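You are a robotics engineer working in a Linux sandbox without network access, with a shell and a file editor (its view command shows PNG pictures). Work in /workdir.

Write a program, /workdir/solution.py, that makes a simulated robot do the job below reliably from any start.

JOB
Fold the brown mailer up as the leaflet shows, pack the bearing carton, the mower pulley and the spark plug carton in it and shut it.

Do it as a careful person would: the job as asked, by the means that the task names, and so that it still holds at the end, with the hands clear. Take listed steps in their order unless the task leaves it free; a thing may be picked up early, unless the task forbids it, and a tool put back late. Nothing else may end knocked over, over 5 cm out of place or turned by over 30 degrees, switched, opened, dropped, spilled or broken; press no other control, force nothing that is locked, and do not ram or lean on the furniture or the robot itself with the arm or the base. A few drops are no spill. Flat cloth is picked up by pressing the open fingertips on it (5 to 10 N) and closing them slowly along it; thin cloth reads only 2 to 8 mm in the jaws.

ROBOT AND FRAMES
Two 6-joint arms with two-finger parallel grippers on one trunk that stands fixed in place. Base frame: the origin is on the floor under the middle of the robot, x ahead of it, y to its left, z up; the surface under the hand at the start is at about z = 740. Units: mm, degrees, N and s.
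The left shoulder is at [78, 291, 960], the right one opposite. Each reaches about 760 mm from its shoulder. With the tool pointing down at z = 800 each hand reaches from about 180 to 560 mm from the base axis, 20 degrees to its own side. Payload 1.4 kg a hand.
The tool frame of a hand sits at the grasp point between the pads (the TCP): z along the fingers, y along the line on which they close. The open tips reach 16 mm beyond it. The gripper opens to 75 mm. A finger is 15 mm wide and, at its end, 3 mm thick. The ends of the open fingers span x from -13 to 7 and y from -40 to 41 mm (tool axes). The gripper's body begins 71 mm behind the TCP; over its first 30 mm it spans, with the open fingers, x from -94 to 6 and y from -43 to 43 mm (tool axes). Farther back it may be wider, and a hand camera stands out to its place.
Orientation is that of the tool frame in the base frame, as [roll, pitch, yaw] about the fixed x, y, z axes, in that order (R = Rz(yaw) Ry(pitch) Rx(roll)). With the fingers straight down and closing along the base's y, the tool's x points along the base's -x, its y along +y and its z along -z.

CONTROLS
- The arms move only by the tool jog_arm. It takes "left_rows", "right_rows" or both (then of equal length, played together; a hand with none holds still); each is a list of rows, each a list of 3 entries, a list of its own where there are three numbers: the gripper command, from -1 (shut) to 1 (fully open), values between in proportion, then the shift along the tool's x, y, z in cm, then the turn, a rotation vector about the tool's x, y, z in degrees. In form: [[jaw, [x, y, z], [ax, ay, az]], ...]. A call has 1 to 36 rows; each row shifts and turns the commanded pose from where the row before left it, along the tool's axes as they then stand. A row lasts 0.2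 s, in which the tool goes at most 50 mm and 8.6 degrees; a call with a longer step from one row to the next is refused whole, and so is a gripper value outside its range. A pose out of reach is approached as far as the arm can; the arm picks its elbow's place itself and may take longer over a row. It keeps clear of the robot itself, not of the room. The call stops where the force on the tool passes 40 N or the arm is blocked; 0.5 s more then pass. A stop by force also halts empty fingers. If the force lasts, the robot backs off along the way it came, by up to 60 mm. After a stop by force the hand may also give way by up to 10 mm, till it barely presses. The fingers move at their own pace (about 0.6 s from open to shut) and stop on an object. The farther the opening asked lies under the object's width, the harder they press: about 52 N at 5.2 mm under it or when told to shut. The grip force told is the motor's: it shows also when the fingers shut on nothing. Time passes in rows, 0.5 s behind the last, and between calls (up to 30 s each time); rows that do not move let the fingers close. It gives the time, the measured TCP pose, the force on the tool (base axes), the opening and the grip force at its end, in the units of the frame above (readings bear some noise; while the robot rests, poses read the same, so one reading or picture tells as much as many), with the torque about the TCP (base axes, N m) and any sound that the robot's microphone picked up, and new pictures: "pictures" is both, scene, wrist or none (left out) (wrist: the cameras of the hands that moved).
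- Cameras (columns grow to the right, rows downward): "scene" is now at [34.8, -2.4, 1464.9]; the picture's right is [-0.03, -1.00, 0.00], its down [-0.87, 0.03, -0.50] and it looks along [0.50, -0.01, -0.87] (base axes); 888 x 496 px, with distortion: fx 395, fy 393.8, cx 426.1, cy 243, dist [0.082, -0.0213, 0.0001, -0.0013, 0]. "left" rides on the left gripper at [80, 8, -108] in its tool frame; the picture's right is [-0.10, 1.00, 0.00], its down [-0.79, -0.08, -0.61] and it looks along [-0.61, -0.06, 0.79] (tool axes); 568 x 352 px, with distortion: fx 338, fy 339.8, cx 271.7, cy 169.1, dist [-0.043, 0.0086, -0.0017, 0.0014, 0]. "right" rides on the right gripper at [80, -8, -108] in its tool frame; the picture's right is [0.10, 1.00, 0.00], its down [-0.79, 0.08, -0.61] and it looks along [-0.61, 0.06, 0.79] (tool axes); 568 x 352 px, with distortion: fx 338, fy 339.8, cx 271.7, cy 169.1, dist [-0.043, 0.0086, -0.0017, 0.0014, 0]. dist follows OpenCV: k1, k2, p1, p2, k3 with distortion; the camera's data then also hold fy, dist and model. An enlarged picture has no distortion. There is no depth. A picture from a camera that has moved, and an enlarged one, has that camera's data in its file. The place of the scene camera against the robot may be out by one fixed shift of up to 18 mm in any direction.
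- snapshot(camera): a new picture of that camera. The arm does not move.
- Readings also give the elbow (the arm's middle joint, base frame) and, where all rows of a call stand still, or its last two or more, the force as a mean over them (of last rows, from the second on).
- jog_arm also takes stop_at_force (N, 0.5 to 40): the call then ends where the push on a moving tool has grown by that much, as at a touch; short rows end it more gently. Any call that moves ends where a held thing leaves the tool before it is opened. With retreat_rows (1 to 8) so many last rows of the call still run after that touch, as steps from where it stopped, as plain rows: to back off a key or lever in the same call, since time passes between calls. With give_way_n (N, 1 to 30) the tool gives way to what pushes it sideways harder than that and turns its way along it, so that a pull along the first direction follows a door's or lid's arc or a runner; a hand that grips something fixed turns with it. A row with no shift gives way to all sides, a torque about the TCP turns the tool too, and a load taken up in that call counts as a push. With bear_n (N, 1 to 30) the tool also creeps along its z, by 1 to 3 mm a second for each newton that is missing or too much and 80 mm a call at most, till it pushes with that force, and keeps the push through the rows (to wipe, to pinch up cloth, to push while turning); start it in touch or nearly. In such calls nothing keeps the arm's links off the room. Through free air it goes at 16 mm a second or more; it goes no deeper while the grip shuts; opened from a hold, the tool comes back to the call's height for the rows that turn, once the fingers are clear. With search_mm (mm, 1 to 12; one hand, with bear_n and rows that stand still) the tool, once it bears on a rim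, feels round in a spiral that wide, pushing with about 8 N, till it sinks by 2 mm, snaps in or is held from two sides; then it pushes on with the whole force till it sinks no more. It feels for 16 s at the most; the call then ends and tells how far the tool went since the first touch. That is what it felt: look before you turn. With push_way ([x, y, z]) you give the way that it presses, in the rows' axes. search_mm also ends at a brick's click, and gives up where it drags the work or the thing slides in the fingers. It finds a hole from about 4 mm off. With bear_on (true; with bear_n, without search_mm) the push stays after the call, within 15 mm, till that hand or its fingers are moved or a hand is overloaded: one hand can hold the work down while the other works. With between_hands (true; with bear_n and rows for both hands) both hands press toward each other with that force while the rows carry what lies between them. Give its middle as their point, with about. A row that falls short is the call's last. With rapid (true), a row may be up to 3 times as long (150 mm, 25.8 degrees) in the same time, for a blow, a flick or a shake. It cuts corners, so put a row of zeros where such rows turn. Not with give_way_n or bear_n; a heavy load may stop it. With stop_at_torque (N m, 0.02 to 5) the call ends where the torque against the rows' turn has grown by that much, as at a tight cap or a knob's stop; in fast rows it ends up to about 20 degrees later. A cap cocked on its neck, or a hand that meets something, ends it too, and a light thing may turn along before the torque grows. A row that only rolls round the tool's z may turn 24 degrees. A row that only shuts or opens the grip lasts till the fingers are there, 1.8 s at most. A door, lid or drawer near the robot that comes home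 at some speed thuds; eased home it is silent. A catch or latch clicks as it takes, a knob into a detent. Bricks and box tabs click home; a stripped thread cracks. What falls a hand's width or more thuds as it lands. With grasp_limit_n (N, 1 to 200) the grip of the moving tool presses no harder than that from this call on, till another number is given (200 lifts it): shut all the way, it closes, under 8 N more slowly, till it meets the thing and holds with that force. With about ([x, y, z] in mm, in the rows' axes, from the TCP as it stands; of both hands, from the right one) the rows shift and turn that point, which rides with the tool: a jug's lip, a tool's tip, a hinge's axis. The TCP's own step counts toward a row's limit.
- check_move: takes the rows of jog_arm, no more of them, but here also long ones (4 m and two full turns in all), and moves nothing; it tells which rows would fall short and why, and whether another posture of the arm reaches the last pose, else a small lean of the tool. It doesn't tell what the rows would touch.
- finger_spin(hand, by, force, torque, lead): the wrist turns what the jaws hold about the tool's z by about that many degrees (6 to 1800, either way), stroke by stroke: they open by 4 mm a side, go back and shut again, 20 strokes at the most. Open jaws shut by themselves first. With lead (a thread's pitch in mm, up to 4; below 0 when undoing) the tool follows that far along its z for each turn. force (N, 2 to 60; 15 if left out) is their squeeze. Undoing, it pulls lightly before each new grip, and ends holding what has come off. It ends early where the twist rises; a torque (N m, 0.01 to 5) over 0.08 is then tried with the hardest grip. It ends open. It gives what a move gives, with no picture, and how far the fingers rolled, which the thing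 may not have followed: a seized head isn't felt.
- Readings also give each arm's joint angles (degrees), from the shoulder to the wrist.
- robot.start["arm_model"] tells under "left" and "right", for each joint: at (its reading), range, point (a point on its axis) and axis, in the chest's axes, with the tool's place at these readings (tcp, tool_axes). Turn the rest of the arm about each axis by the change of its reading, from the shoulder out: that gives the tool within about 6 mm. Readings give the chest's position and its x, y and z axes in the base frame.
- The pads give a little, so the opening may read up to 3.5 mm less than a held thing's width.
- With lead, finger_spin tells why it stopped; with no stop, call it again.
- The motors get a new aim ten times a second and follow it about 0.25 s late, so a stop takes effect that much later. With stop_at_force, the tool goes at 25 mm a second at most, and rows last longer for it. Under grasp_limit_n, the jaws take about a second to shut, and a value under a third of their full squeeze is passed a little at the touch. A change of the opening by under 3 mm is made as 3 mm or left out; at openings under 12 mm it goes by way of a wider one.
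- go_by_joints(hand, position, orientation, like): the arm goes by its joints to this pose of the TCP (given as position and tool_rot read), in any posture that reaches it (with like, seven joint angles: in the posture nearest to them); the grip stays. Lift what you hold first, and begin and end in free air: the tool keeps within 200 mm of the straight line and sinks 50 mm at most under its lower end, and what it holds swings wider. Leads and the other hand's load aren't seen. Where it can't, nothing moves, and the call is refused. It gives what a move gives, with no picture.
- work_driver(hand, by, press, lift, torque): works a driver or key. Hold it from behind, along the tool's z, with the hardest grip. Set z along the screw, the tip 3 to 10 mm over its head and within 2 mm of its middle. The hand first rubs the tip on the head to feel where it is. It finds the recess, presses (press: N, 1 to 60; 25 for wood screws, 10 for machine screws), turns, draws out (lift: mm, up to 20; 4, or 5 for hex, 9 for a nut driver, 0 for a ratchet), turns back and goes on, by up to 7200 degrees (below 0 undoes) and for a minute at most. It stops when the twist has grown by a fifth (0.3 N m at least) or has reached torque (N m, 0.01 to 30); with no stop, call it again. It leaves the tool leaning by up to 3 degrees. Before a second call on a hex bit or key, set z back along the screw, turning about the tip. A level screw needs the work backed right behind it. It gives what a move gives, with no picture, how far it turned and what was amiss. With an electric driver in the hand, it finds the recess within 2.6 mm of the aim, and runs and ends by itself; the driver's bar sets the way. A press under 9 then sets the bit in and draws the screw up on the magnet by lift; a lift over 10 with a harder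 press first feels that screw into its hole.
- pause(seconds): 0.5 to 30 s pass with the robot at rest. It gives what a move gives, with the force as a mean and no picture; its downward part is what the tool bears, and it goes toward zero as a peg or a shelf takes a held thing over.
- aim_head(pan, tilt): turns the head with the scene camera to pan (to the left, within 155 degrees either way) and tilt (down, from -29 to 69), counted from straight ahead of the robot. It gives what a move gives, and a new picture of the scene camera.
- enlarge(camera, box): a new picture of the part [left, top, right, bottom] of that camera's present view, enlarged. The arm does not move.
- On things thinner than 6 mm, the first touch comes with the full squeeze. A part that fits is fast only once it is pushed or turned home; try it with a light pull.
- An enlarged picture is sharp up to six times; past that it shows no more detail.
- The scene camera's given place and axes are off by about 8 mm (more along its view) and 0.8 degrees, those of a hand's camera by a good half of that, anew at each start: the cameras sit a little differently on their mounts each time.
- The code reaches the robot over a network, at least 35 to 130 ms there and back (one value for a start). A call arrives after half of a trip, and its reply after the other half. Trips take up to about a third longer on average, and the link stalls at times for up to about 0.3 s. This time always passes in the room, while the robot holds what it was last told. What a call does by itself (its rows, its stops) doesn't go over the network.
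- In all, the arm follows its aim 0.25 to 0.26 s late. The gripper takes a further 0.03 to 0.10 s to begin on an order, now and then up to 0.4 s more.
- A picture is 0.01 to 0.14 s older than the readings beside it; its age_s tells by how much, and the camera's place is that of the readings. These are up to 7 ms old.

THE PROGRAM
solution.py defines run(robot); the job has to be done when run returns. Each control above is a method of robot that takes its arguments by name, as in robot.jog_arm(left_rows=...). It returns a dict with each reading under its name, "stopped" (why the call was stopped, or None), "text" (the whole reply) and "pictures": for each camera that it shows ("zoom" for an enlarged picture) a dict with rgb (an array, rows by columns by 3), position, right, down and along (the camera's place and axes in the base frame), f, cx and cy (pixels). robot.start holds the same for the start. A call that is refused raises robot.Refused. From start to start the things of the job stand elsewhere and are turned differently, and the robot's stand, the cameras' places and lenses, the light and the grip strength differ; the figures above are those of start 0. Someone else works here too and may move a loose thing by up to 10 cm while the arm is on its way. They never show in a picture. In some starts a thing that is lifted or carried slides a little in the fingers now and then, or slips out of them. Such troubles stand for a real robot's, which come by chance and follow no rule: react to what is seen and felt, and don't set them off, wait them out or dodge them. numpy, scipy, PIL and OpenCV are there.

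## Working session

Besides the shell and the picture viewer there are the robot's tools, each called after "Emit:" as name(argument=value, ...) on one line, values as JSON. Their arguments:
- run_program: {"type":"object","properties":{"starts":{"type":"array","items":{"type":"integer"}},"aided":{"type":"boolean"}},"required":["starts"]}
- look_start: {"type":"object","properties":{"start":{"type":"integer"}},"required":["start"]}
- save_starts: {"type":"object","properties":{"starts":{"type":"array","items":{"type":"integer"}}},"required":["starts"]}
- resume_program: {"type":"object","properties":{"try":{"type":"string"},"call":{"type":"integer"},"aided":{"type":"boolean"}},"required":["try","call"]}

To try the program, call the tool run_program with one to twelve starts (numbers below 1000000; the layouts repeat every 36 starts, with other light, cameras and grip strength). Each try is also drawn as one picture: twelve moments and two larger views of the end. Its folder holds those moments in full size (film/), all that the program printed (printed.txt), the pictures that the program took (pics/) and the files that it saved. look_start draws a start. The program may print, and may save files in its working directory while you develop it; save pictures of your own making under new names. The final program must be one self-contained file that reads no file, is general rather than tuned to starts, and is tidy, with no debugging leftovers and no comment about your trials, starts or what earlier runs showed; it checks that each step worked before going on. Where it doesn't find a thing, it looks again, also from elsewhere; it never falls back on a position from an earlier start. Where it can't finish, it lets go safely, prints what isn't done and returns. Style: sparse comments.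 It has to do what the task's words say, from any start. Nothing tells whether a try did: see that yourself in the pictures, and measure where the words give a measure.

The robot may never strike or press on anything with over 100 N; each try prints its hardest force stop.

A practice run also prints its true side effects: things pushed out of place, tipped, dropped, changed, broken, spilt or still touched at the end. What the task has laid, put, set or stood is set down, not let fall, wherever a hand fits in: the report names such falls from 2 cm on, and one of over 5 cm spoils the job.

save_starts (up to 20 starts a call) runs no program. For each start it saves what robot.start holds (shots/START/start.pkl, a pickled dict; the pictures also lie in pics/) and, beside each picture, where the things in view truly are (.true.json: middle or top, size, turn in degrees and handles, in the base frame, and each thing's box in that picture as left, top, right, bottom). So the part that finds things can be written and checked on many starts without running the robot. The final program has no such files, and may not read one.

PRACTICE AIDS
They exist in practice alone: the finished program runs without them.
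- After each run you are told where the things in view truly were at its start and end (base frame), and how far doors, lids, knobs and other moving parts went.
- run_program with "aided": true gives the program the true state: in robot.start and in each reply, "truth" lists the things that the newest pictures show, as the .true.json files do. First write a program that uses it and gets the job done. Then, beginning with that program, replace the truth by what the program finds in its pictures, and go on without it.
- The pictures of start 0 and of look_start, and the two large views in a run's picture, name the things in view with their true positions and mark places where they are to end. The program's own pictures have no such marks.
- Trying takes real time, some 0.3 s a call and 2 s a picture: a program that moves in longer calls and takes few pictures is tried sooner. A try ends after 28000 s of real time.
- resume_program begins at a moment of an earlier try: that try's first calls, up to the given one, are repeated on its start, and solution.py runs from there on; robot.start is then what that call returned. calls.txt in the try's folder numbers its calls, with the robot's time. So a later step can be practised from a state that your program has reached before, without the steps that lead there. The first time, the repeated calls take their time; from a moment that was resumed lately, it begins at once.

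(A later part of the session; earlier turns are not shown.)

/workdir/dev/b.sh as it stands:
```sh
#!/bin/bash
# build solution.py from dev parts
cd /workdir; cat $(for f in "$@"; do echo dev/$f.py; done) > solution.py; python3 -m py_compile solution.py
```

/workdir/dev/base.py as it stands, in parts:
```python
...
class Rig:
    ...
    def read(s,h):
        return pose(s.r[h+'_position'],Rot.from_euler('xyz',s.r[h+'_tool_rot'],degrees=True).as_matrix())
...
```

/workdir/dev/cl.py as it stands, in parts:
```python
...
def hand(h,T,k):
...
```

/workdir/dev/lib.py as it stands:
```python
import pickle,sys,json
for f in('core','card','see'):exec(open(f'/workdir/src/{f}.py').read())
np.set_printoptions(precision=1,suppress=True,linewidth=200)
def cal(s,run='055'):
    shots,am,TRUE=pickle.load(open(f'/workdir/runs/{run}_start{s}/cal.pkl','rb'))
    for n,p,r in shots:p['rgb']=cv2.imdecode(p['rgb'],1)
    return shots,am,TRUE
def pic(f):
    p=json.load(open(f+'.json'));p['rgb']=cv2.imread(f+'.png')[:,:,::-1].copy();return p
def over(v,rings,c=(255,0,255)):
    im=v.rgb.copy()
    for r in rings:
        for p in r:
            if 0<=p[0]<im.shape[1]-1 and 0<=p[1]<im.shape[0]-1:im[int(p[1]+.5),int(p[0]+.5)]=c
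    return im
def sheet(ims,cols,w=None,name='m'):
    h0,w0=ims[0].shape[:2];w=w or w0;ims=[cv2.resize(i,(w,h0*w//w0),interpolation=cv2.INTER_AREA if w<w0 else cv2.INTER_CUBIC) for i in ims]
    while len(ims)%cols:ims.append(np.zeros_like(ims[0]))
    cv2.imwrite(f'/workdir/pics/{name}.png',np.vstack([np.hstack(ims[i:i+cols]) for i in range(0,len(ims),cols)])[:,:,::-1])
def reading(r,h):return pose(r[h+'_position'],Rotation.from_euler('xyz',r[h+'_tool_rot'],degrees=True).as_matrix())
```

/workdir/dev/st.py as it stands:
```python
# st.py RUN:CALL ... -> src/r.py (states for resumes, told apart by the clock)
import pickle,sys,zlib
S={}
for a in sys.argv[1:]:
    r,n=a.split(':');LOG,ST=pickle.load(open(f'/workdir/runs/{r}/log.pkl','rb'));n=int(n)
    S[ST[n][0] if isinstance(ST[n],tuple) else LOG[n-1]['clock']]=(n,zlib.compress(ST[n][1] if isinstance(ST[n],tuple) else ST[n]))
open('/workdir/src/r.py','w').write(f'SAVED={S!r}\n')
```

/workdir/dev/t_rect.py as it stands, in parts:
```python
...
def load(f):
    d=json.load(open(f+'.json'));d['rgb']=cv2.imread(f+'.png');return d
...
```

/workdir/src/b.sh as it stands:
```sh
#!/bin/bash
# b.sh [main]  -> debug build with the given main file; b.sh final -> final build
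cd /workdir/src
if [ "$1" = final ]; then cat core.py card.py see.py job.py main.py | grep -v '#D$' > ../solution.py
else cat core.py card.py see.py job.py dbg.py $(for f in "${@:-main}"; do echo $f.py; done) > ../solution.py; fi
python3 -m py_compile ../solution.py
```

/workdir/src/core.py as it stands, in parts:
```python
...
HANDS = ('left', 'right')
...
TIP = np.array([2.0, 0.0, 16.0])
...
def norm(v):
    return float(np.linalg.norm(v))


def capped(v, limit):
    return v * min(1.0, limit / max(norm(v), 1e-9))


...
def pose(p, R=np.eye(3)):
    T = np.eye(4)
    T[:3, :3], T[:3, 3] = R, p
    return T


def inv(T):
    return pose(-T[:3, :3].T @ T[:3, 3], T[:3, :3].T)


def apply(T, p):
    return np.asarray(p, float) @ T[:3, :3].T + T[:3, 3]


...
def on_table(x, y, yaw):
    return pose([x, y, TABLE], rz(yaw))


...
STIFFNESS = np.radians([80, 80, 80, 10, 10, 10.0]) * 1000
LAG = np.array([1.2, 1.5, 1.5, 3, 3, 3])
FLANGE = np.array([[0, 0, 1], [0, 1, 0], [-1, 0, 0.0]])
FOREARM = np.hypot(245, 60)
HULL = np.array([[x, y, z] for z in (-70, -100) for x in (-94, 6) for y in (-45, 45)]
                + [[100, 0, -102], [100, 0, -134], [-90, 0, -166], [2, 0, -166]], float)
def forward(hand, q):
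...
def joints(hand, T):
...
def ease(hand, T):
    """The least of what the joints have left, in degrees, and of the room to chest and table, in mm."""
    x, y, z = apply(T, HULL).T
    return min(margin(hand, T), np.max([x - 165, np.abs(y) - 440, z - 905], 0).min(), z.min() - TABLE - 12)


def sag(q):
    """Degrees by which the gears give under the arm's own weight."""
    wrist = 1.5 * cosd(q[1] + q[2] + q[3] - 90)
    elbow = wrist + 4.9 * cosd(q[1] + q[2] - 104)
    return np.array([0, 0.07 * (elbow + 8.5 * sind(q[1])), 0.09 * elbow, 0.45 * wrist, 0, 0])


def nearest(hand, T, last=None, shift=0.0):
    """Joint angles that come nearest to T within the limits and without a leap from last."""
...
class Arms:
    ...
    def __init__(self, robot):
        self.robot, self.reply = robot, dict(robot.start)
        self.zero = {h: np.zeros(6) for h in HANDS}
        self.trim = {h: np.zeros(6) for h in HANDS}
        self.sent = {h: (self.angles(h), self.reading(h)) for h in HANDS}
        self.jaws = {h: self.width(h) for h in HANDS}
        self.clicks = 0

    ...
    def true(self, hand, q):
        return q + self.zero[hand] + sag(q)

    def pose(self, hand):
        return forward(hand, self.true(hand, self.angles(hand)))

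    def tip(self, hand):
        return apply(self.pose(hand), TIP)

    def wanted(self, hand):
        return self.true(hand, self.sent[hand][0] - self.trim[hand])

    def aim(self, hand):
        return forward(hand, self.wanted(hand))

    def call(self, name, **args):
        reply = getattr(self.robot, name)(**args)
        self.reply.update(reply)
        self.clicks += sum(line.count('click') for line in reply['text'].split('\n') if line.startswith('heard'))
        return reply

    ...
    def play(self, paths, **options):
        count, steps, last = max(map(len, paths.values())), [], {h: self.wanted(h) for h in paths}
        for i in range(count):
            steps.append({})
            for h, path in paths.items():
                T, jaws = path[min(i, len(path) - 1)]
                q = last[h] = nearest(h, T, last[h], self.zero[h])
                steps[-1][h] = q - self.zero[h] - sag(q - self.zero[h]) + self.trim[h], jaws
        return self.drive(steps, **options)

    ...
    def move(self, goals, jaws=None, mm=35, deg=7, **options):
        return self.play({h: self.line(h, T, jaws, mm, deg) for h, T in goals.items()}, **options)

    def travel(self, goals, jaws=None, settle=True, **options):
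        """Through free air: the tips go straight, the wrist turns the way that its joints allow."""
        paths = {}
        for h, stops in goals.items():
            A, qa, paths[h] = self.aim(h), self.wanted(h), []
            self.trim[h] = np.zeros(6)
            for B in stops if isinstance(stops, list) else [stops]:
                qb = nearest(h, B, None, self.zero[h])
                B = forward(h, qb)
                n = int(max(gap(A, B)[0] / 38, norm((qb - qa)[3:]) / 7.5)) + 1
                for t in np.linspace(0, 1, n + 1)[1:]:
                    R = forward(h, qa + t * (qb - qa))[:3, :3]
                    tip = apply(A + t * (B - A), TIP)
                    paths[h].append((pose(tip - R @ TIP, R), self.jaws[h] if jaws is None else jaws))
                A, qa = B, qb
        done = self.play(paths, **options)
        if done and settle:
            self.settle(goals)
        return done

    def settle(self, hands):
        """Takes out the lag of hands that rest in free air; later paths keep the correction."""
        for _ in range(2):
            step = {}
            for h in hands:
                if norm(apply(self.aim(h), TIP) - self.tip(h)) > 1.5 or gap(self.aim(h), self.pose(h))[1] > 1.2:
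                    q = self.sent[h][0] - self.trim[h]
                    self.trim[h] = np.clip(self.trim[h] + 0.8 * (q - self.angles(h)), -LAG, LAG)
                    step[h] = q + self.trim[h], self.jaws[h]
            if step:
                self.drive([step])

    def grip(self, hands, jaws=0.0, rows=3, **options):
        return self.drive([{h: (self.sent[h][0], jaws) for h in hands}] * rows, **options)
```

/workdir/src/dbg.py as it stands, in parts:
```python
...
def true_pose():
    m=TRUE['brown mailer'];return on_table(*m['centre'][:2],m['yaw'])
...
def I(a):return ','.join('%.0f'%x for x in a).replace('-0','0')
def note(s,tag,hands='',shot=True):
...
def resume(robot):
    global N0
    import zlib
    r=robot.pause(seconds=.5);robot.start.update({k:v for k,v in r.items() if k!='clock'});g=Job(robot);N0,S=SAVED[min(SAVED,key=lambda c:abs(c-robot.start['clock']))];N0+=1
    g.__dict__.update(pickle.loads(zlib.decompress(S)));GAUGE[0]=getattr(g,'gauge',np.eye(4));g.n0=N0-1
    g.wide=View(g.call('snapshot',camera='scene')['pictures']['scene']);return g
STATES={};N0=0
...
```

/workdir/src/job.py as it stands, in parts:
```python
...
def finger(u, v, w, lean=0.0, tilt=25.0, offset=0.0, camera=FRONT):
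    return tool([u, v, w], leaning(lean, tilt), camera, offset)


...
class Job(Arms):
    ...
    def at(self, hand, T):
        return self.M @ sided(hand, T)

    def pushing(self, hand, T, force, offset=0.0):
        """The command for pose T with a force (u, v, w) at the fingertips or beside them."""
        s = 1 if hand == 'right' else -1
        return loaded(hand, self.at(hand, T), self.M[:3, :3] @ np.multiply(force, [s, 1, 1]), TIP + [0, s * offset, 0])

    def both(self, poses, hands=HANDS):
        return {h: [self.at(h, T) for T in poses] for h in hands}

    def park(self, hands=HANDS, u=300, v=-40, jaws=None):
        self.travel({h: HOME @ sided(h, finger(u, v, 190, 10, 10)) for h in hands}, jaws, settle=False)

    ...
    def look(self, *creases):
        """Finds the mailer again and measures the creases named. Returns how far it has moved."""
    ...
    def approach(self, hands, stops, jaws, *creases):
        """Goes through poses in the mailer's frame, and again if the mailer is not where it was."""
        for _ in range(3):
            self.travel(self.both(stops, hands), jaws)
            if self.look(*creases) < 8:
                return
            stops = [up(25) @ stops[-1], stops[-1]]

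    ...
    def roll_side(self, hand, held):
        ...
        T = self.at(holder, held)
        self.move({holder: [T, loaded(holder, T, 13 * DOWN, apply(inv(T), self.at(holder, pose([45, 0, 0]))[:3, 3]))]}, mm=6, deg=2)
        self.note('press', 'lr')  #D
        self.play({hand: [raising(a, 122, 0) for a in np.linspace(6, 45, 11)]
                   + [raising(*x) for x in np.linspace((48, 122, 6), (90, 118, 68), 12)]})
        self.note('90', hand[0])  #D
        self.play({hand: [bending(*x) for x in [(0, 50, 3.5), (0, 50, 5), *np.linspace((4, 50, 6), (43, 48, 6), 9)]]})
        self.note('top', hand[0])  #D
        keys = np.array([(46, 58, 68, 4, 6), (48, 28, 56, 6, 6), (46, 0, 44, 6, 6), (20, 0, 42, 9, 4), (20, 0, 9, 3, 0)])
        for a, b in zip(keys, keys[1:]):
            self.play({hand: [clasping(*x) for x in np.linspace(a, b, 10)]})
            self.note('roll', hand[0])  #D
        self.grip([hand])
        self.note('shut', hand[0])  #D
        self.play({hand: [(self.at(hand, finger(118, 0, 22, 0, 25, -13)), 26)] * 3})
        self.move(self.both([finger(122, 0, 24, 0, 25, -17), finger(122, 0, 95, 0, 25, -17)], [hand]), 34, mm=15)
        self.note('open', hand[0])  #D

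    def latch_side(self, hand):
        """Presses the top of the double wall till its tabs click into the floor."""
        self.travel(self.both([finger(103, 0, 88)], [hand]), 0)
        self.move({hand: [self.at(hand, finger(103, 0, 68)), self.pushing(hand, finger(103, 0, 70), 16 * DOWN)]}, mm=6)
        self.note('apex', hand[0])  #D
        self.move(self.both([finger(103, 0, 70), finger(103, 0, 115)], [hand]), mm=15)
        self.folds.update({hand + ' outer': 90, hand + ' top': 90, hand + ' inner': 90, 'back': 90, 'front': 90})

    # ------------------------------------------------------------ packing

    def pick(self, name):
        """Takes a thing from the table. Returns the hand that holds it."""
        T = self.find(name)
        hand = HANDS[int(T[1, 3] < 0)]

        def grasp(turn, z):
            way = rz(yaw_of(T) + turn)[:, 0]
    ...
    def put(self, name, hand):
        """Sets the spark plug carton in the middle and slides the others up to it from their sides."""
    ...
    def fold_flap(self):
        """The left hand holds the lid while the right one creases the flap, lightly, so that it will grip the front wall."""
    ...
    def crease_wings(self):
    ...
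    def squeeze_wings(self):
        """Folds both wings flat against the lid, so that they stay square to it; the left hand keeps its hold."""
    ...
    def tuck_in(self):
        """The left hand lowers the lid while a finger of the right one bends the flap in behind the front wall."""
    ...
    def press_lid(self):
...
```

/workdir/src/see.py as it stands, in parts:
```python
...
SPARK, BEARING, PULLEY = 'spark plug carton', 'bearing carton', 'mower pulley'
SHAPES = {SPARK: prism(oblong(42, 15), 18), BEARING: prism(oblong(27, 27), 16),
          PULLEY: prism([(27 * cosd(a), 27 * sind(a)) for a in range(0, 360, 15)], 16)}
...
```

Emit:
resume_program(try="063_start7", call=274, aided=true)

```text
start 7: the program ran to its end; ended at 620 s after 137 calls; force stops 0; side effects: none; picture: runs/066_start7/film.png
truly, at the start (base frame, mm): brown mailer middle [367.0, -46.0, 741.0], turned -90.0 degrees; bearing carton middle [418.0, 270.0, 748.0], turned 34.0 degrees; brown mailer inside top [371.0, -46.0, 743.0], turned -90.0 degrees; mower pulley middle [452.0, -342.0, 748.0], turned -23.0 degrees; spark plug carton middle [492.0, 403.0, 749.0], turned -170.0 degrees; brown mailer left inner wall middle [368.0, 169.0, 741.0], turned to 0.0 degrees (shut 90.0, open 0.0); brown mailer right front ear middle [268.0, -180.0, 741.0], turned to -0.0 degrees (shut 90.0, open 0.0); brown mailer right outer wall middle [367.0, -188.0, 741.0], turned to 0.0 degrees (shut 90.0, open 0.0); brown mailer front wall middle [268.0, -45.0, 741.0], turned to 0.0 degrees (shut 90.0, open 0.0); brown mailer left wall top middle [368.0, 133.0, 741.0], turned to 0.0 degrees (shut 90.0, open 0.0); brown mailer right wall top middle [366.0, -225.0, 741.0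], turned to 0.0 degrees (shut 90.0, open 0.0); brown mailer left outer wall middle [368.0, 96.0, 741.0], turned to 0.0 degrees (shut 90.0, open 0.0); brown mailer left front ear middle [269.0, 90.0, 741.0], turned to -0.0 degrees (shut 90.0, open 0.0); brown mailer right inner wall middle [366.0, -261.0, 741.0], turned to 0.0 degrees (shut 90.0, open 0.0); brown mailer right back ear middle [465.0, -181.0, 741.0], turned to 0.0 degrees (shut 90.0, open 0.0); brown mailer back wall middle [467.0, -46.0, 741.0], turned to -0.0 degrees (shut 90.0, open 0.0)
truly, at the end (base frame, mm): brown mailer middle [397.0, 3.0, 741.0], turned -88.0 degrees; bearing carton middle [374.0, 471.0, 748.0], turned 66.0 degrees; brown mailer inside top [401.0, 4.0, 743.0], turned -88.0 degrees; mower pulley middle [463.0, -457.0, 748.0], turned -39.0 degrees; spark plug carton middle [498.0, 475.0, 749.0], turned -163.0 degrees; brown mailer right wall top middle [401.0, -102.0, 809.0], turned to 81.5 degrees (shut 90.0, open 0.0); brown mailer right lid wing middle [470.0, -116.0, 875.0], turned to 0.4 degrees (shut 90.0, open 0.0); brown mailer right inner wall middle [401.0, -98.0, 776.0], turned to 97.8 degrees (shut 90.0, open 0.0); brown mailer right outer wall middle [402.0, -105.0, 775.0], turned to 89.6 degrees (shut 90.0, open 0.0); brown mailer right front ear middle [364.0, -103.0, 774.0], turned to 89.6 degrees (shut 90.0, open 0.0); brown mailer right back ear middle [438.0, -100.0, 774.0], turned to 89.6 degrees (shut 90.0, open 0.0); brown mailer lid middle [466.0, 6.0, 873.0], turned to 0.4 degrees (shut 90.0, open 0.0); brown mailer front wall middle [330.0, 1.0, 775.0], turned to 88.8 degrees (shut 90.0, open 0.0); brown mailer back wall middle [465.0, 6.0, 775.0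], turned to 88.9 degrees (shut 90.0, open 0.0); brown mailer tuck flap middle [467.0, 6.0, 968.0], turned to 0.0 degrees (shut 90.0, open 0.0); brown mailer left wall top middle [393.0, 109.0, 809.0], turned to 85.5 degrees (shut 90.0, open 0.0)
truly, parts that move: brown mailer left inner wall turns from 90 (shut) to 0 (open) degrees: 0 at the start, 0 to 105.1 on the way, 93.8 at the end; brown mailer right front ear turns from 90 (shut) to 0 (open) degrees: -0 at the start, -0 to 95.3 on the way, 89.6 at the end; brown mailer right outer wall turns from 90 (shut) to 0 (open) degrees: 0 at the start, 0 to 90.8 on the way, 89.6 at the end; brown mailer front wall turns from 90 (shut) to 0 (open) degrees: 0 at the start, 0 to 91.5 on the way, 88.8 at the end; brown mailer left wall top turns from 90 (shut) to 0 (open) degrees: 0 at the start, -0.1 to 99.5 on the way, 85.5 at the end; brown mailer right wall top turns from 90 (shut) to 0 (open) degrees: 0 at the start, -0.1 to 99.1 on the way, 81.5 at the end; brown mailer left outer wall turns from 90 (shut) to 0 (open) degrees: 0 at the start, 0 to 90.4 on the way, 89.6 at the end; brown mailer left front ear turns from 90 (shut) to 0 (open) degrees: -0 at the start, -0 to 94.9 on the way, 89.6 at the end
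-1,0 0.71
astride #311 485s (1,1,0,0/0) L[-105,9,23 e0,2,0 w2]
carried #318 494s (16,28,1,13/0) L[-102,11,25 e3,4,2 w2] lbe=76 lfe=76 rbe=86
86.0 85.8
  saw 422,-17,-77 e0,-1,0 0.80
  saw 422,-16,-77 e0,-1,0 0.88
under #327 505s (0,0,15,0/8) L[-108,9,26 e1,3,3 w2] R[227,-3,9 e-1,-3,-2 w0] lbe=89 lfe=92 lo=8
press #329 509s (1,0,1,0/0) L[-109,8,25 e51,44,38 w2] R[227,-4,8 e-1,-4,-3 w0] lo=1 ri=4 ro=7 rt=4
90 #331 514s (0,-1,1,0/0) R[125,-6,89 e3,-2,-3 w68] rbe=89 ri=6 ro=86 rt=7
top #333 517s (0,-1,1,0/0) R[90,-9,72 e3,4,12 w68] ri=13 ro=90 rt=38
roll #335 520s (-1,-1,0,0/0) R[80,-11,53 e17,17,5 w58] rbe=97 rfe=95 rt=84
 >> stopped in row 8 (right hand): the held thing left the tool
 >> stopped in row 2 (right hand): the held thing left the tool
roll #340 526s (-9,-2,0,-2/0) R[75,-16,39 e20,3,7 w42] lbe=92 rbe=90 rfe=90 ri=34 rt=98
roll #342 529s (-9,-2,0,-2/0) R[76,-19,8 e5,13,12 w42] ri=52
roll #344 532s (-10,-2,1,-3/0) R[96,-18,8 e-13,-6,-2 w10] ri=109 rt=71
shut #346 533s (-9,-1,1,-2/0) R[97,-16,8 e-12,-4,-2 w9]
open #349 536s (-9,-1,1,-2/0) R[103,-5,90 e-2,-5,-5 w34] ri=100 rt=79
apex #354 543s (-9,-1,1,-2/0) R[114,-60,24 e-1,2,2 w0]
 >> heard: click, click
  saw 418,-16,-79 e1,-1,0 0.93
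side #361 553s (-1,1,0,0/0) back=89 lbe=88
  saw 418,-16,-79 e0,-1,0 0.88
astride #368 561s (2,1,1,0/0) R[105,5,22 e0,-2,-1 w8]
carried #371 563s (1,2,1,0/0) R[105,6,23 e0,-1,1 w8]
88.0 88.7
  saw 396,-1,-90 e1,-1,1 0.81
under #378 572s (0,1,16,-1/8) L[-225,-16,11 e3,-15,0 w0] R[108,5,23 e-1,-2,1 w8]
press #380 577s (1,0,0,-1/0) L[-225,-16,11 e3,-15,0 w0] R[106,1,20 e-42,47,34 w8] li=4 lo=8 lt=5 rt=82
90 #382 582s (1,0,0,-1/0) L[-123,-18,91 e2,-15,-2 w68] lo=86 lt=7
top #384 585s (1,0,0,-1/0) L[-91,-26,71 e2,-12,9 w69] li=13 lo=90 lt=36
roll #386 588s (3,0,0,0/0) L[-81,-28,46 e-11,-8,-9 w55] lt=93
 >> stopped in row 10 (left hand): the held thing left the tool
roll #389 592s (8,1,0,0/0) L[-77,-28,26 e-22,-20,-15 w43] li=40 lt=100 ri=98
 >> stopped in row 10 (left hand): the held thing left the tool
roll #392 596s (5,2,0,0/0) L[-81,-26,3 e-7,-6,-1 w42] lfe=90 li=52
 >> stopped in row 10 (left hand): the held thing left the tool
roll #395 600s (3,2,1,0/0) L[-102,-23,3 e10,-14,-9 w8] li=105 lt=75
shut #397 602s (3,2,1,0/0) L[-102,-23,3 e10,-14,-9 w8]
open #400 605s (4,2,0,-1/0) L[-93,-8,78 e13,-8,-17 w34] li=100 lt=80
 >> heard: click, click
apex #404 610s (4,2,0,-1/0) L[-102,-2,69 e28,49,39 w0] li=94 lt=86
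  saw 398,-5,-90 e0,0,0 0.81
side #411 620s (0,0,0,0/0) front=89
```

```bash
cd /workdir; head -22 runs/066_start7/printed.txt; python3 - <<'EOF'
exec(open('/workdir/dev/lib.py').read());exec(open('/workdir/src/job.py').read())
LOG,ST=pickle.load(open('/workdir/runs/066_start7/log.pkl','rb'))
for n in(378,382,386):
    S=pickle.loads(ST[n][1]);e=LOG[n-275];h='left';q=joints(h,e['pose'][h]);print(n,'true',q,'sent',S['sent'][h][0],'trim',S['trim'][h],'zero',S['zero'][h])
for cx in(400,430,455):
  print(cx,[(round(ease('right',on_table(cx,0,-90)@T)),joints('right',on_table(cx,0,-90)@T).round()) for T in(finger(275,0,11,58),finger(228,0,11,58),finger(126,0,92,58),finger(111,0,46,58,25,-34),finger(111,0,20,0,25,-21))])
EOF
```

```text
  saw 455,-3,-91 e0,-1,1 0.89 back=80/-99
  saw 455,-2,-91 e0,-1,1 0.90
  saw 455,-2,-91 e0,-1,1 0.85 back=80/79
tilt #284 464s (0,1,1,-1/0) R[105,27,49 e-1,-2,0 w2] back=79 front=91 lbe=88 lfe=88 rbe=90 rfe=89
  saw 459,-2,-91 e-1,-1,0 0.87 back=87/86
tilt #287 465s (1,1,0,0/0) R[104,20,43 e-2,1,0 w2] back=86
  saw 459,-2,-91 e0,-1,0 0.85 back=87/86
  flute front 92.0 0.25
  saw 460,-2,-91 e-1,-1,0 0.84
  saw 459,-3,-91 e-1,-1,1 0.82 back=87/86
  flute front 92.0 0.26
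tilt #296 472s (1,1,1,-1/0) L[-105,-20,42 e2,0,2 w2]
  saw 459,-3,-91 e-1,-1,0 0.65 back=87/86
  flute front 86.5 0.26
tilt #299 474s (1,1,0,0/0) L[-104,-25,47 e2,1,1 w2] front=86
  saw 459,-3,-91 e-1,-1,1 0.68 back=87/86
  flute front 86.5 0.27
front set #303 477s (1,1,0,-1/0)
86.0
  saw 460,-3,-91 e-1,-1,0 0.71
astride #311 485s (1,1,0,0/0) L[-105,9,23 e0,2,0 w2]
carried #318 494s (16,28,1,13/0) L[-102,11,25 e3,4,2 w2] lbe=76 lfe=76 rbe=86
378 true [-15.9  42.5 132.1 -12.5  30.3  10.1] sent [-17.7  44.5 132.8 -17.1  26.7  15.1] trim [ 0.6  1.4  1.5 -3.  -2.4  3. ] zero [ 2.7 -1.3  0.6 -3.8  2.4 -0.2]
382 true [  9.8  28.2 142.4 -34.3  43.1  43.9] sent [  1.4  25.8 141.6 -28.5  36.2  41.1] trim [ 0.6  1.4  1.5 -3.  -2.4  3. ] zero [ 2.7 -1.3  0.6 -3.8  2.4 -0.2]
386 true [ 36.   28.5 116.1  18.5 101.3  35. ] sent [ 22.5  23.5 131.2  -4.5  68.3  38.2] trim [ 0.6  1.4  1.5 -3.  -2.4  3. ] zero [ 2.7 -1.3  0.6 -3.8  2.4 -0.2]
400 [(1, array([-23.,  45., 122.,   3.,  29.,  -4.])), (1, array([-16.,  43., 130., -16.,  31.,  11.])), (32, array([  3.,  24., 140., -28.,  42.,  38.])), (32, array([  9.,  29., 140., -38.,  46.,  44.])), (57, array([ 35.,  32., 115.,  12., 104.,  32.]))]
430 [(1, array([-21.,  48., 116.,   4.,  30.,   0.])), (1, array([-14.,  46., 123., -14.,  32.,  14.])), (33, array([  3.,  28., 132., -24.,  42.,  37.])), (37, array([  9.,  32., 132., -33.,  46.,  43.])), (64, array([ 32.,  36., 108.,  15., 103.,  30.]))]
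455 [(1, array([-20.,  50., 110.,   5.,  30.,   3.])), (1, array([-13.,  48., 117., -11.,  32.,  15.])), (33, array([  3.,  31., 125., -21.,  42.,  37.])), (36, array([  8.,  35., 126., -29.,  45.,  42.])), (68, array([ 30.,  39., 101.,  17., 102.,  28.]))]
```

```bash
cd /workdir; python3 - <<'EOF'
exec(open('/workdir/dev/lib.py').read());exec(open('/workdir/src/job.py').read())
LOG,ST=pickle.load(open('/workdir/runs/066_start7/log.pkl','rb'))
for n in range(371,379):
    e=LOG[n-275];h='left';T=inv(e['M'])@e['pose'][h];print(n,e['name'],'%.1f'%e['clock'],apply(T,TIP),joints(h,e['pose'][h]),'low',apply(T,HULL)[:,2].min().round())
EOF
grep -l . runs/066_start7/pics/*zoom.json | tail -4
```

```text
371 jog_arm 567.5 [-282.6   -3.4   14.9] [-24.3  43.  121.6   9.8  31.4  -7.9] low 21.0
372 jog_arm 568.3 [-274.2   -8.1   12.9] [-23.9  44.2 122.5   8.2  29.7  -5.9] low 16.0
373 jog_arm 569.1 [-271.7  -10.7   12.1] [-23.9  44.7 122.8   8.   29.   -5.7] low 14.0
374 enlarge 569.1 [-271.7  -10.7   12.1] [-23.9  44.7 122.8   8.   29.   -5.7] low 14.0
375 jog_arm 570.8 [-273.2  -10.6   12.1] [-23.9  44.7 122.8   7.9  29.   -5.7] low 14.0
376 jog_arm 572.4 [-224.5  -15.6   10.8] [-15.9  42.5 132.1 -12.5  30.3  10.1] low 13.0
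377 snapshot 572.4 [-224.5  -15.6   10.8] [-15.9  42.5 132.1 -12.5  30.3  10.1] low 13.0
378 jog_arm 576.7 [-224.5  -15.6   10.8] [-15.9  42.5 132.1 -12.5  30.3  10.1] low 13.0
runs/066_start7/pics/406_zoom.json
runs/066_start7/pics/410_zoom.json
runs/066_start7/pics/421_zoom.json
runs/066_start7/pics/456_zoom.json
```

```bash
cd /workdir
python3 - <<'EOF'
s=open('src/core.py').read()
s=s.replace("LAG = np.array([1.2, 1.5, 1.5, 3, 3, 3])\n","")
s=s.replace("self.trim = {h: np.zeros(6) for h in HANDS}","self.trim = {h: np.zeros(3) for h in HANDS}")
s=s.replace("return self.true(hand, self.sent[hand][0] - self.trim[hand])","return self.true(hand, self.sent[hand][0])")
s=s.replace("return forward(hand, self.wanted(hand))","return pose(-self.trim[hand]) @ forward(hand, self.wanted(hand))")
s=s.replace("nearest(h, T, last[h], self.zero[h])","nearest(h, pose(self.trim[h]) @ T, last[h], self.zero[h])").replace(" - sag(q - self.zero[h]) + self.trim[h], jaws"," - sag(q - self.zero[h]), jaws")
s=s.replace("self.trim[h] = np.zeros(6)\n","self.trim[h] = np.zeros(3)\n")
a=s.index("        for _ in range(2):\n            step = {}");b=s.index("    def grip(")
s=s[:a]+'''        for _ in range(2):
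            paths = {}
            for h in hands:
                T = self.aim(h)
                lag = apply(T, TIP) - self.tip(h)
                if norm(lag) > 1.5:
                    self.trim[h] = capped(self.trim[h] + 0.8 * lag, 14)
                    paths[h] = [(T, self.jaws[h])]
            if paths:
                self.play(paths)

'''+s[b:]
open('src/core.py','w').write(s)
s=open('src/job.py').read()
a=s.index("    def latch_side(");b=s.index("    # ------------------------------------------------------------ packing")
s=s[:a]+'''    def latch_side(self, hand, v=-8, force=11):
        """Presses the top of the double wall till its tabs click into the floor."""
        def top(w):
            return finger(102.5, v, w, 0, 20)
        self.folds.update({hand + ' outer': 90, hand + ' top': 85, hand + ' inner': 95})
        self.look()
        self.approach([hand], [top(88)], 0)
        self.move({hand: [self.at(hand, top(68)), self.pushing(hand, top(70), [0, 0.2 * force, -force])]}, mm=6)
        self.note('apex', hand[0])  #D
        self.move(self.both([top(70), top(115)], [hand]), mm=15)

'''+s[b:]
s=s.replace("(20, 0, 42, 9, 4), (20, 0, 9, 3, 0)]","(22, 0, 42, 5, 4), (22, 0, 9, 3, 0)]")
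open('src/job.py','w').write(s)
s=open('src/dbg.py').read()
s=s.replace("g.n0=N0-1\n","g.n0=N0-1;g.trim={h:t if len(t)==3 else np.zeros(3) for h,t in g.trim.items()}\n")
open('src/dbg.py','w').write(s)
EOF
cat > src/m4.py <<'EOF'
def where(g):
    g.call('snapshot',camera='scene');print('  items',*[n.split()[0]+' '+I(apply(inv(true_pose()),TRUE[n]['centre'])) for n in SHAPES if n in TRUE])
def run(robot):
    g=resume(robot)
    try:
        g.park()
        for n in(SPARK,BEARING,PULLEY):
            h=g.pick(n);g.put(n,h);g.look();where(g)
        g.note('packed');g.fold_flap();g.note('flap done');g.crease_wings();g.note('creased');g.squeeze_wings();g.tuck_in();g.press_lid();g.look('lid');g.note('shut')
    except Failed as e:print('FAILED',e);g.note('end')
EOF
python3 dev/st.py 066_start7:411; src/b.sh r m4
```

```text
(no output)
```

Emit:
resume_program(try="066_start7", call=411, aided=true)

```text
start 7: the program ran to its end; ended at 860 s after 149 calls; force stops 0; side effects: none; picture: runs/067_start7/film.png
truly, at the start (base frame, mm): brown mailer middle [367.0, -46.0, 741.0], turned -90.0 degrees; bearing carton middle [418.0, 270.0, 748.0], turned 34.0 degrees; brown mailer inside top [371.0, -46.0, 743.0], turned -90.0 degrees; mower pulley middle [452.0, -342.0, 748.0], turned -23.0 degrees; spark plug carton middle [492.0, 403.0, 749.0], turned -170.0 degrees; brown mailer left inner wall middle [368.0, 169.0, 741.0], turned to 0.0 degrees (shut 90.0, open 0.0); brown mailer right front ear middle [268.0, -180.0, 741.0], turned to -0.0 degrees (shut 90.0, open 0.0); brown mailer right outer wall middle [367.0, -188.0, 741.0], turned to 0.0 degrees (shut 90.0, open 0.0); brown mailer front wall middle [268.0, -45.0, 741.0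], turned to 0.0 degrees (shut 90.0, open 0.0); brown mailer left wall top middle [368.0, 133.0, 741.0], turned to 0.0 degrees (shut 90.0, open 0.0); brown mailer right wall top middle [366.0, -225.0, 741.0], turned to 0.0 degrees (shut 90.0, open 0.0); brown mailer left outer wall middle [368.0, 96.0, 741.0], turned to 0.0 degrees (shut 90.0, open 0.0); brown mailer left front ear middle [269.0, 90.0, 741.0], turned to -0.0 degrees (shut 90.0, open 0.0); brown mailer right inner wall middle [366.0, -261.0, 741.0], turned to 0.0 degrees (shut 90.0, open 0.0); brown mailer right back ear middle [465.0, -181.0, 741.0], turned to 0.0 degrees (shut 90.0, open 0.0); brown mailer back wall middle [467.0, -46.0, 741.0], turned to -0.0 degrees (shut 90.0, open 0.0)
truly, at the end (base frame, mm): brown mailer middle [405.0, 37.0, 741.0], turned -86.0 degrees; bearing carton middle [409.0, 84.0, 751.0], turned 3.0 degrees; brown mailer inside top [409.0, 38.0, 743.0], turned -86.0 degrees; mower pulley middle [412.0, -10.0, 751.0], turned 52.0 degrees; spark plug carton middle [403.0, 35.0, 752.0], turned -176.0 degrees; brown mailer left lid wing middle [398.0, 128.0, 833.0], turned to 103.3 degrees (shut 90.0, open 0.0); brown mailer left wall top middle [397.0, 142.0, 809.0], turned to 85.9 degrees (shut 90.0, open 0.0); brown mailer left front ear middle [361.0, 139.0, 774.0], turned to 89.6 degrees (shut 90.0, open 0.0); brown mailer left outer wall middle [397.0, 146.0, 775.0], turned to 89.6 degrees (shut 90.0, open 0.0); brown mailer left inner wall middle [398.0, 139.0, 776.0], turned to 93.4 degrees (shut 90.0, open 0.0); brown mailer left back ear middle [433.0, 145.0, 773.0], turned to 89.6 degrees (shut 90.0, open 0.0); brown mailer right wall top middle [413.0,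 -67.0, 809.0], turned to 81.6 degrees (shut 90.0, open 0.0); brown mailer right lid wing middle [412.0, -54.0, 833.0], turned to 102.6 degrees (shut 90.0, open 0.0); brown mailer tuck flap middle [346.0, 33.0, 881.0], turned to 65.6 degrees (shut 90.0, open 0.0); brown mailer right front ear middle [377.0, -70.0, 774.0], turned to 89.6 degrees (shut 90.0, open 0.0); brown mailer right outer wall middle [414.0, -71.0, 775.0], turned to 89.6 degrees (shut 90.0, open 0.0)
truly, parts that move: brown mailer left inner wall turns from 90 (shut) to 0 (open) degrees: 0 at the start, 0 to 105.1 on the way, 93.4 at the end; brown mailer right front ear turns from 90 (shut) to 0 (open) degrees: -0 at the start, -0 to 95.3 on the way, 89.6 at the end; brown mailer right outer wall turns from 90 (shut) to 0 (open) degrees: 0 at the start, 0 to 90.8 on the way, 89.6 at the end; brown mailer front wall turns from 90 (shut) to 0 (open) degrees: 0 at the start, 0 to 91.5 on the way, 88.5 at the end; brown mailer left wall top turns from 90 (shut) to 0 (open) degrees: 0 at the start, -0.1 to 99.5 on the way, 85.9 at the end; brown mailer right wall top turns from 90 (shut) to 0 (open) degrees: 0 at the start, -0.1 to 99.1 on the way, 81.6 at the end; brown mailer left outer wall turns from 90 (shut) to 0 (open) degrees: 0 at the start, 0 to 90.4 on the way, 89.6 at the end; brown mailer left front ear turns from 90 (shut) to 0 (open) degrees: -0 at the start, -0 to 94.9 on the way, 89.6 at the end
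,5 e1,1,0 w29] back=89 front=89 lbe=90 lfe=90 li=94 lo=90 lt=86 rbe=90 rfe=90 ri=98 ro=90 rt=82
over #427 641s (0,0,0,0/0) L[0,-4,96 e0,0,1 w29]
  saw 398,-6,-90 e0,0,0 0.86
  items spark 3,0,12 bearing -469,-7,8 mower 462,50,8
got #441 659s (0,0,0,0/0) L[-466,-9,3 e4,-2,-2 w54]
over #445 666s (0,0,0,0/0) L[-64,4,96 e0,0,1 w54]
  saw 398,-6,-90 e0,0,0 0.90
  items spark 3,0,12 bearing -46,9,11 mower 462,50,8
got #459 686s (0,0,0,0/0) R[462,46,4 e2,-2,-1 w52]
over #463 694s (0,0,0,0/0) R[65,4,94 e1,1,-1 w52]
  saw 398,-6,-90 e0,0,1 0.89
  items spark 3,0,12 bearing -46,9,11 mower 48,7,11
packed #471 704s (0,0,0,-1/0)
  saw 398,-6,-90 e0,0,1 0.90 lid=-2/-0
  saw 398,-6,-90 e0,0,1 0.89
lid #478 714s (-1,4,0,-1/0) L[-83,69,114 e1,1,1 w2]
  saw 402,-6,-90 e1,-1,0 0.87 lid=-8/-5 tuck=1/0
  saw 402,-6,-90 e1,-1,0 0.86
flap #487 726s (-2,0,1,-1/0) L[-84,70,113 e6,4,17 w2] R[41,83,214 e1,-2,-3 w2] lid=-5
turned #489 732s (0,1,1,0/0) L[-84,69,113 e6,4,16 w2] R[44,62,201 e4,-2,5 w3] tuck=94
flap done #498 754s (0,1,0,0/0) lid=2 tuck=51
  saw 402,-7,-90 e0,0,0 0.87 lid=0/2 tuck=54/51
  saw 402,-7,-90 e0,0,0 0.90
wings #506 763s (0,1,0,0/0) L[-120,66,132 e2,0,2 w2] R[122,69,127 e0,2,-3 w2]
turned #508 769s (1,6,1,1/0) L[-95,42,134 e-1,0,4 w2] R[93,43,129 e0,2,-1 w2] lw=97 rw=98
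creased #513 786s (1,7,0,0/0) lw=55 rw=55
  saw 409,-9,-90 e1,0,0 0.82 lid=-1/1 lw=56/55 rw=55/55
beside #518 793s (-1,0,0,0/0) L[-155,63,144 e1,-1,0 w58] R[157,64,144 e1,0,-1 w58]
squeezed #521 801s (-2,-2,0,0/0) L[-59,60,144 e3,-4,9 w8] R[58,61,137 e-4,-3,2 w7] lw=172 rw=172
free #526 815s (-1,2,0,1/0) L[-58,15,128 e8,-3,22 w7] lid=36 rw=103
  saw 410,-9,-89 e1,-1,0 0.69 lid=35/36 tuck=51/51
ridge #532 822s (0,3,0,0/0) L[-57,-1,112 e4,2,15 w7] R[17,-54,172 e-1,1,0 w75] lid=53
bent #534 827s (2,1,0,6/0) L[-53,-14,108 e-10,50,15 w7] R[20,-11,122 e9,-38,-26 w75] tuck=115
lowered #536 830s (2,2,0,6/0) L[-52,-24,88 e-8,52,24 w8] R[21,-15,88 e16,-45,-41 w75] lid=70
in #538 832s (2,2,0,6/0) L[-53,-18,90 e9,-6,15 w8] R[23,-55,138 e-2,5,1 w75] tuck=101
  saw 410,-12,-82 e1,-2,1 0.36 lid=69/72
  saw 410,-12,-82 e1,-2,1 0.36 lid=69/72
  saw 410,-12,-82 e1,-2,1 0.36 lid=69/72
on #548 842s (-1,2,0,-1/0) L[-57,-10,90 e8,-5,15 w8] R[23,-32,105 e0,2,1 w0]
out #551 846s (-46,1,0,-2/0) R[22,-32,105 e-1,2,1 w0] lw=150
pressed #553 849s (-46,2,3,-2/1) R[25,-39,85 e-22,23,53 w0] lw=168
  saw 407,0,-88 e28,-2,1 0.39 lid=89/60
  saw 405,28,-88 e0,-2,1 0.68 lid=87/60
shut #560 859s (0,2,0,-1/0) lw=103 lid=60 tuck=66
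```

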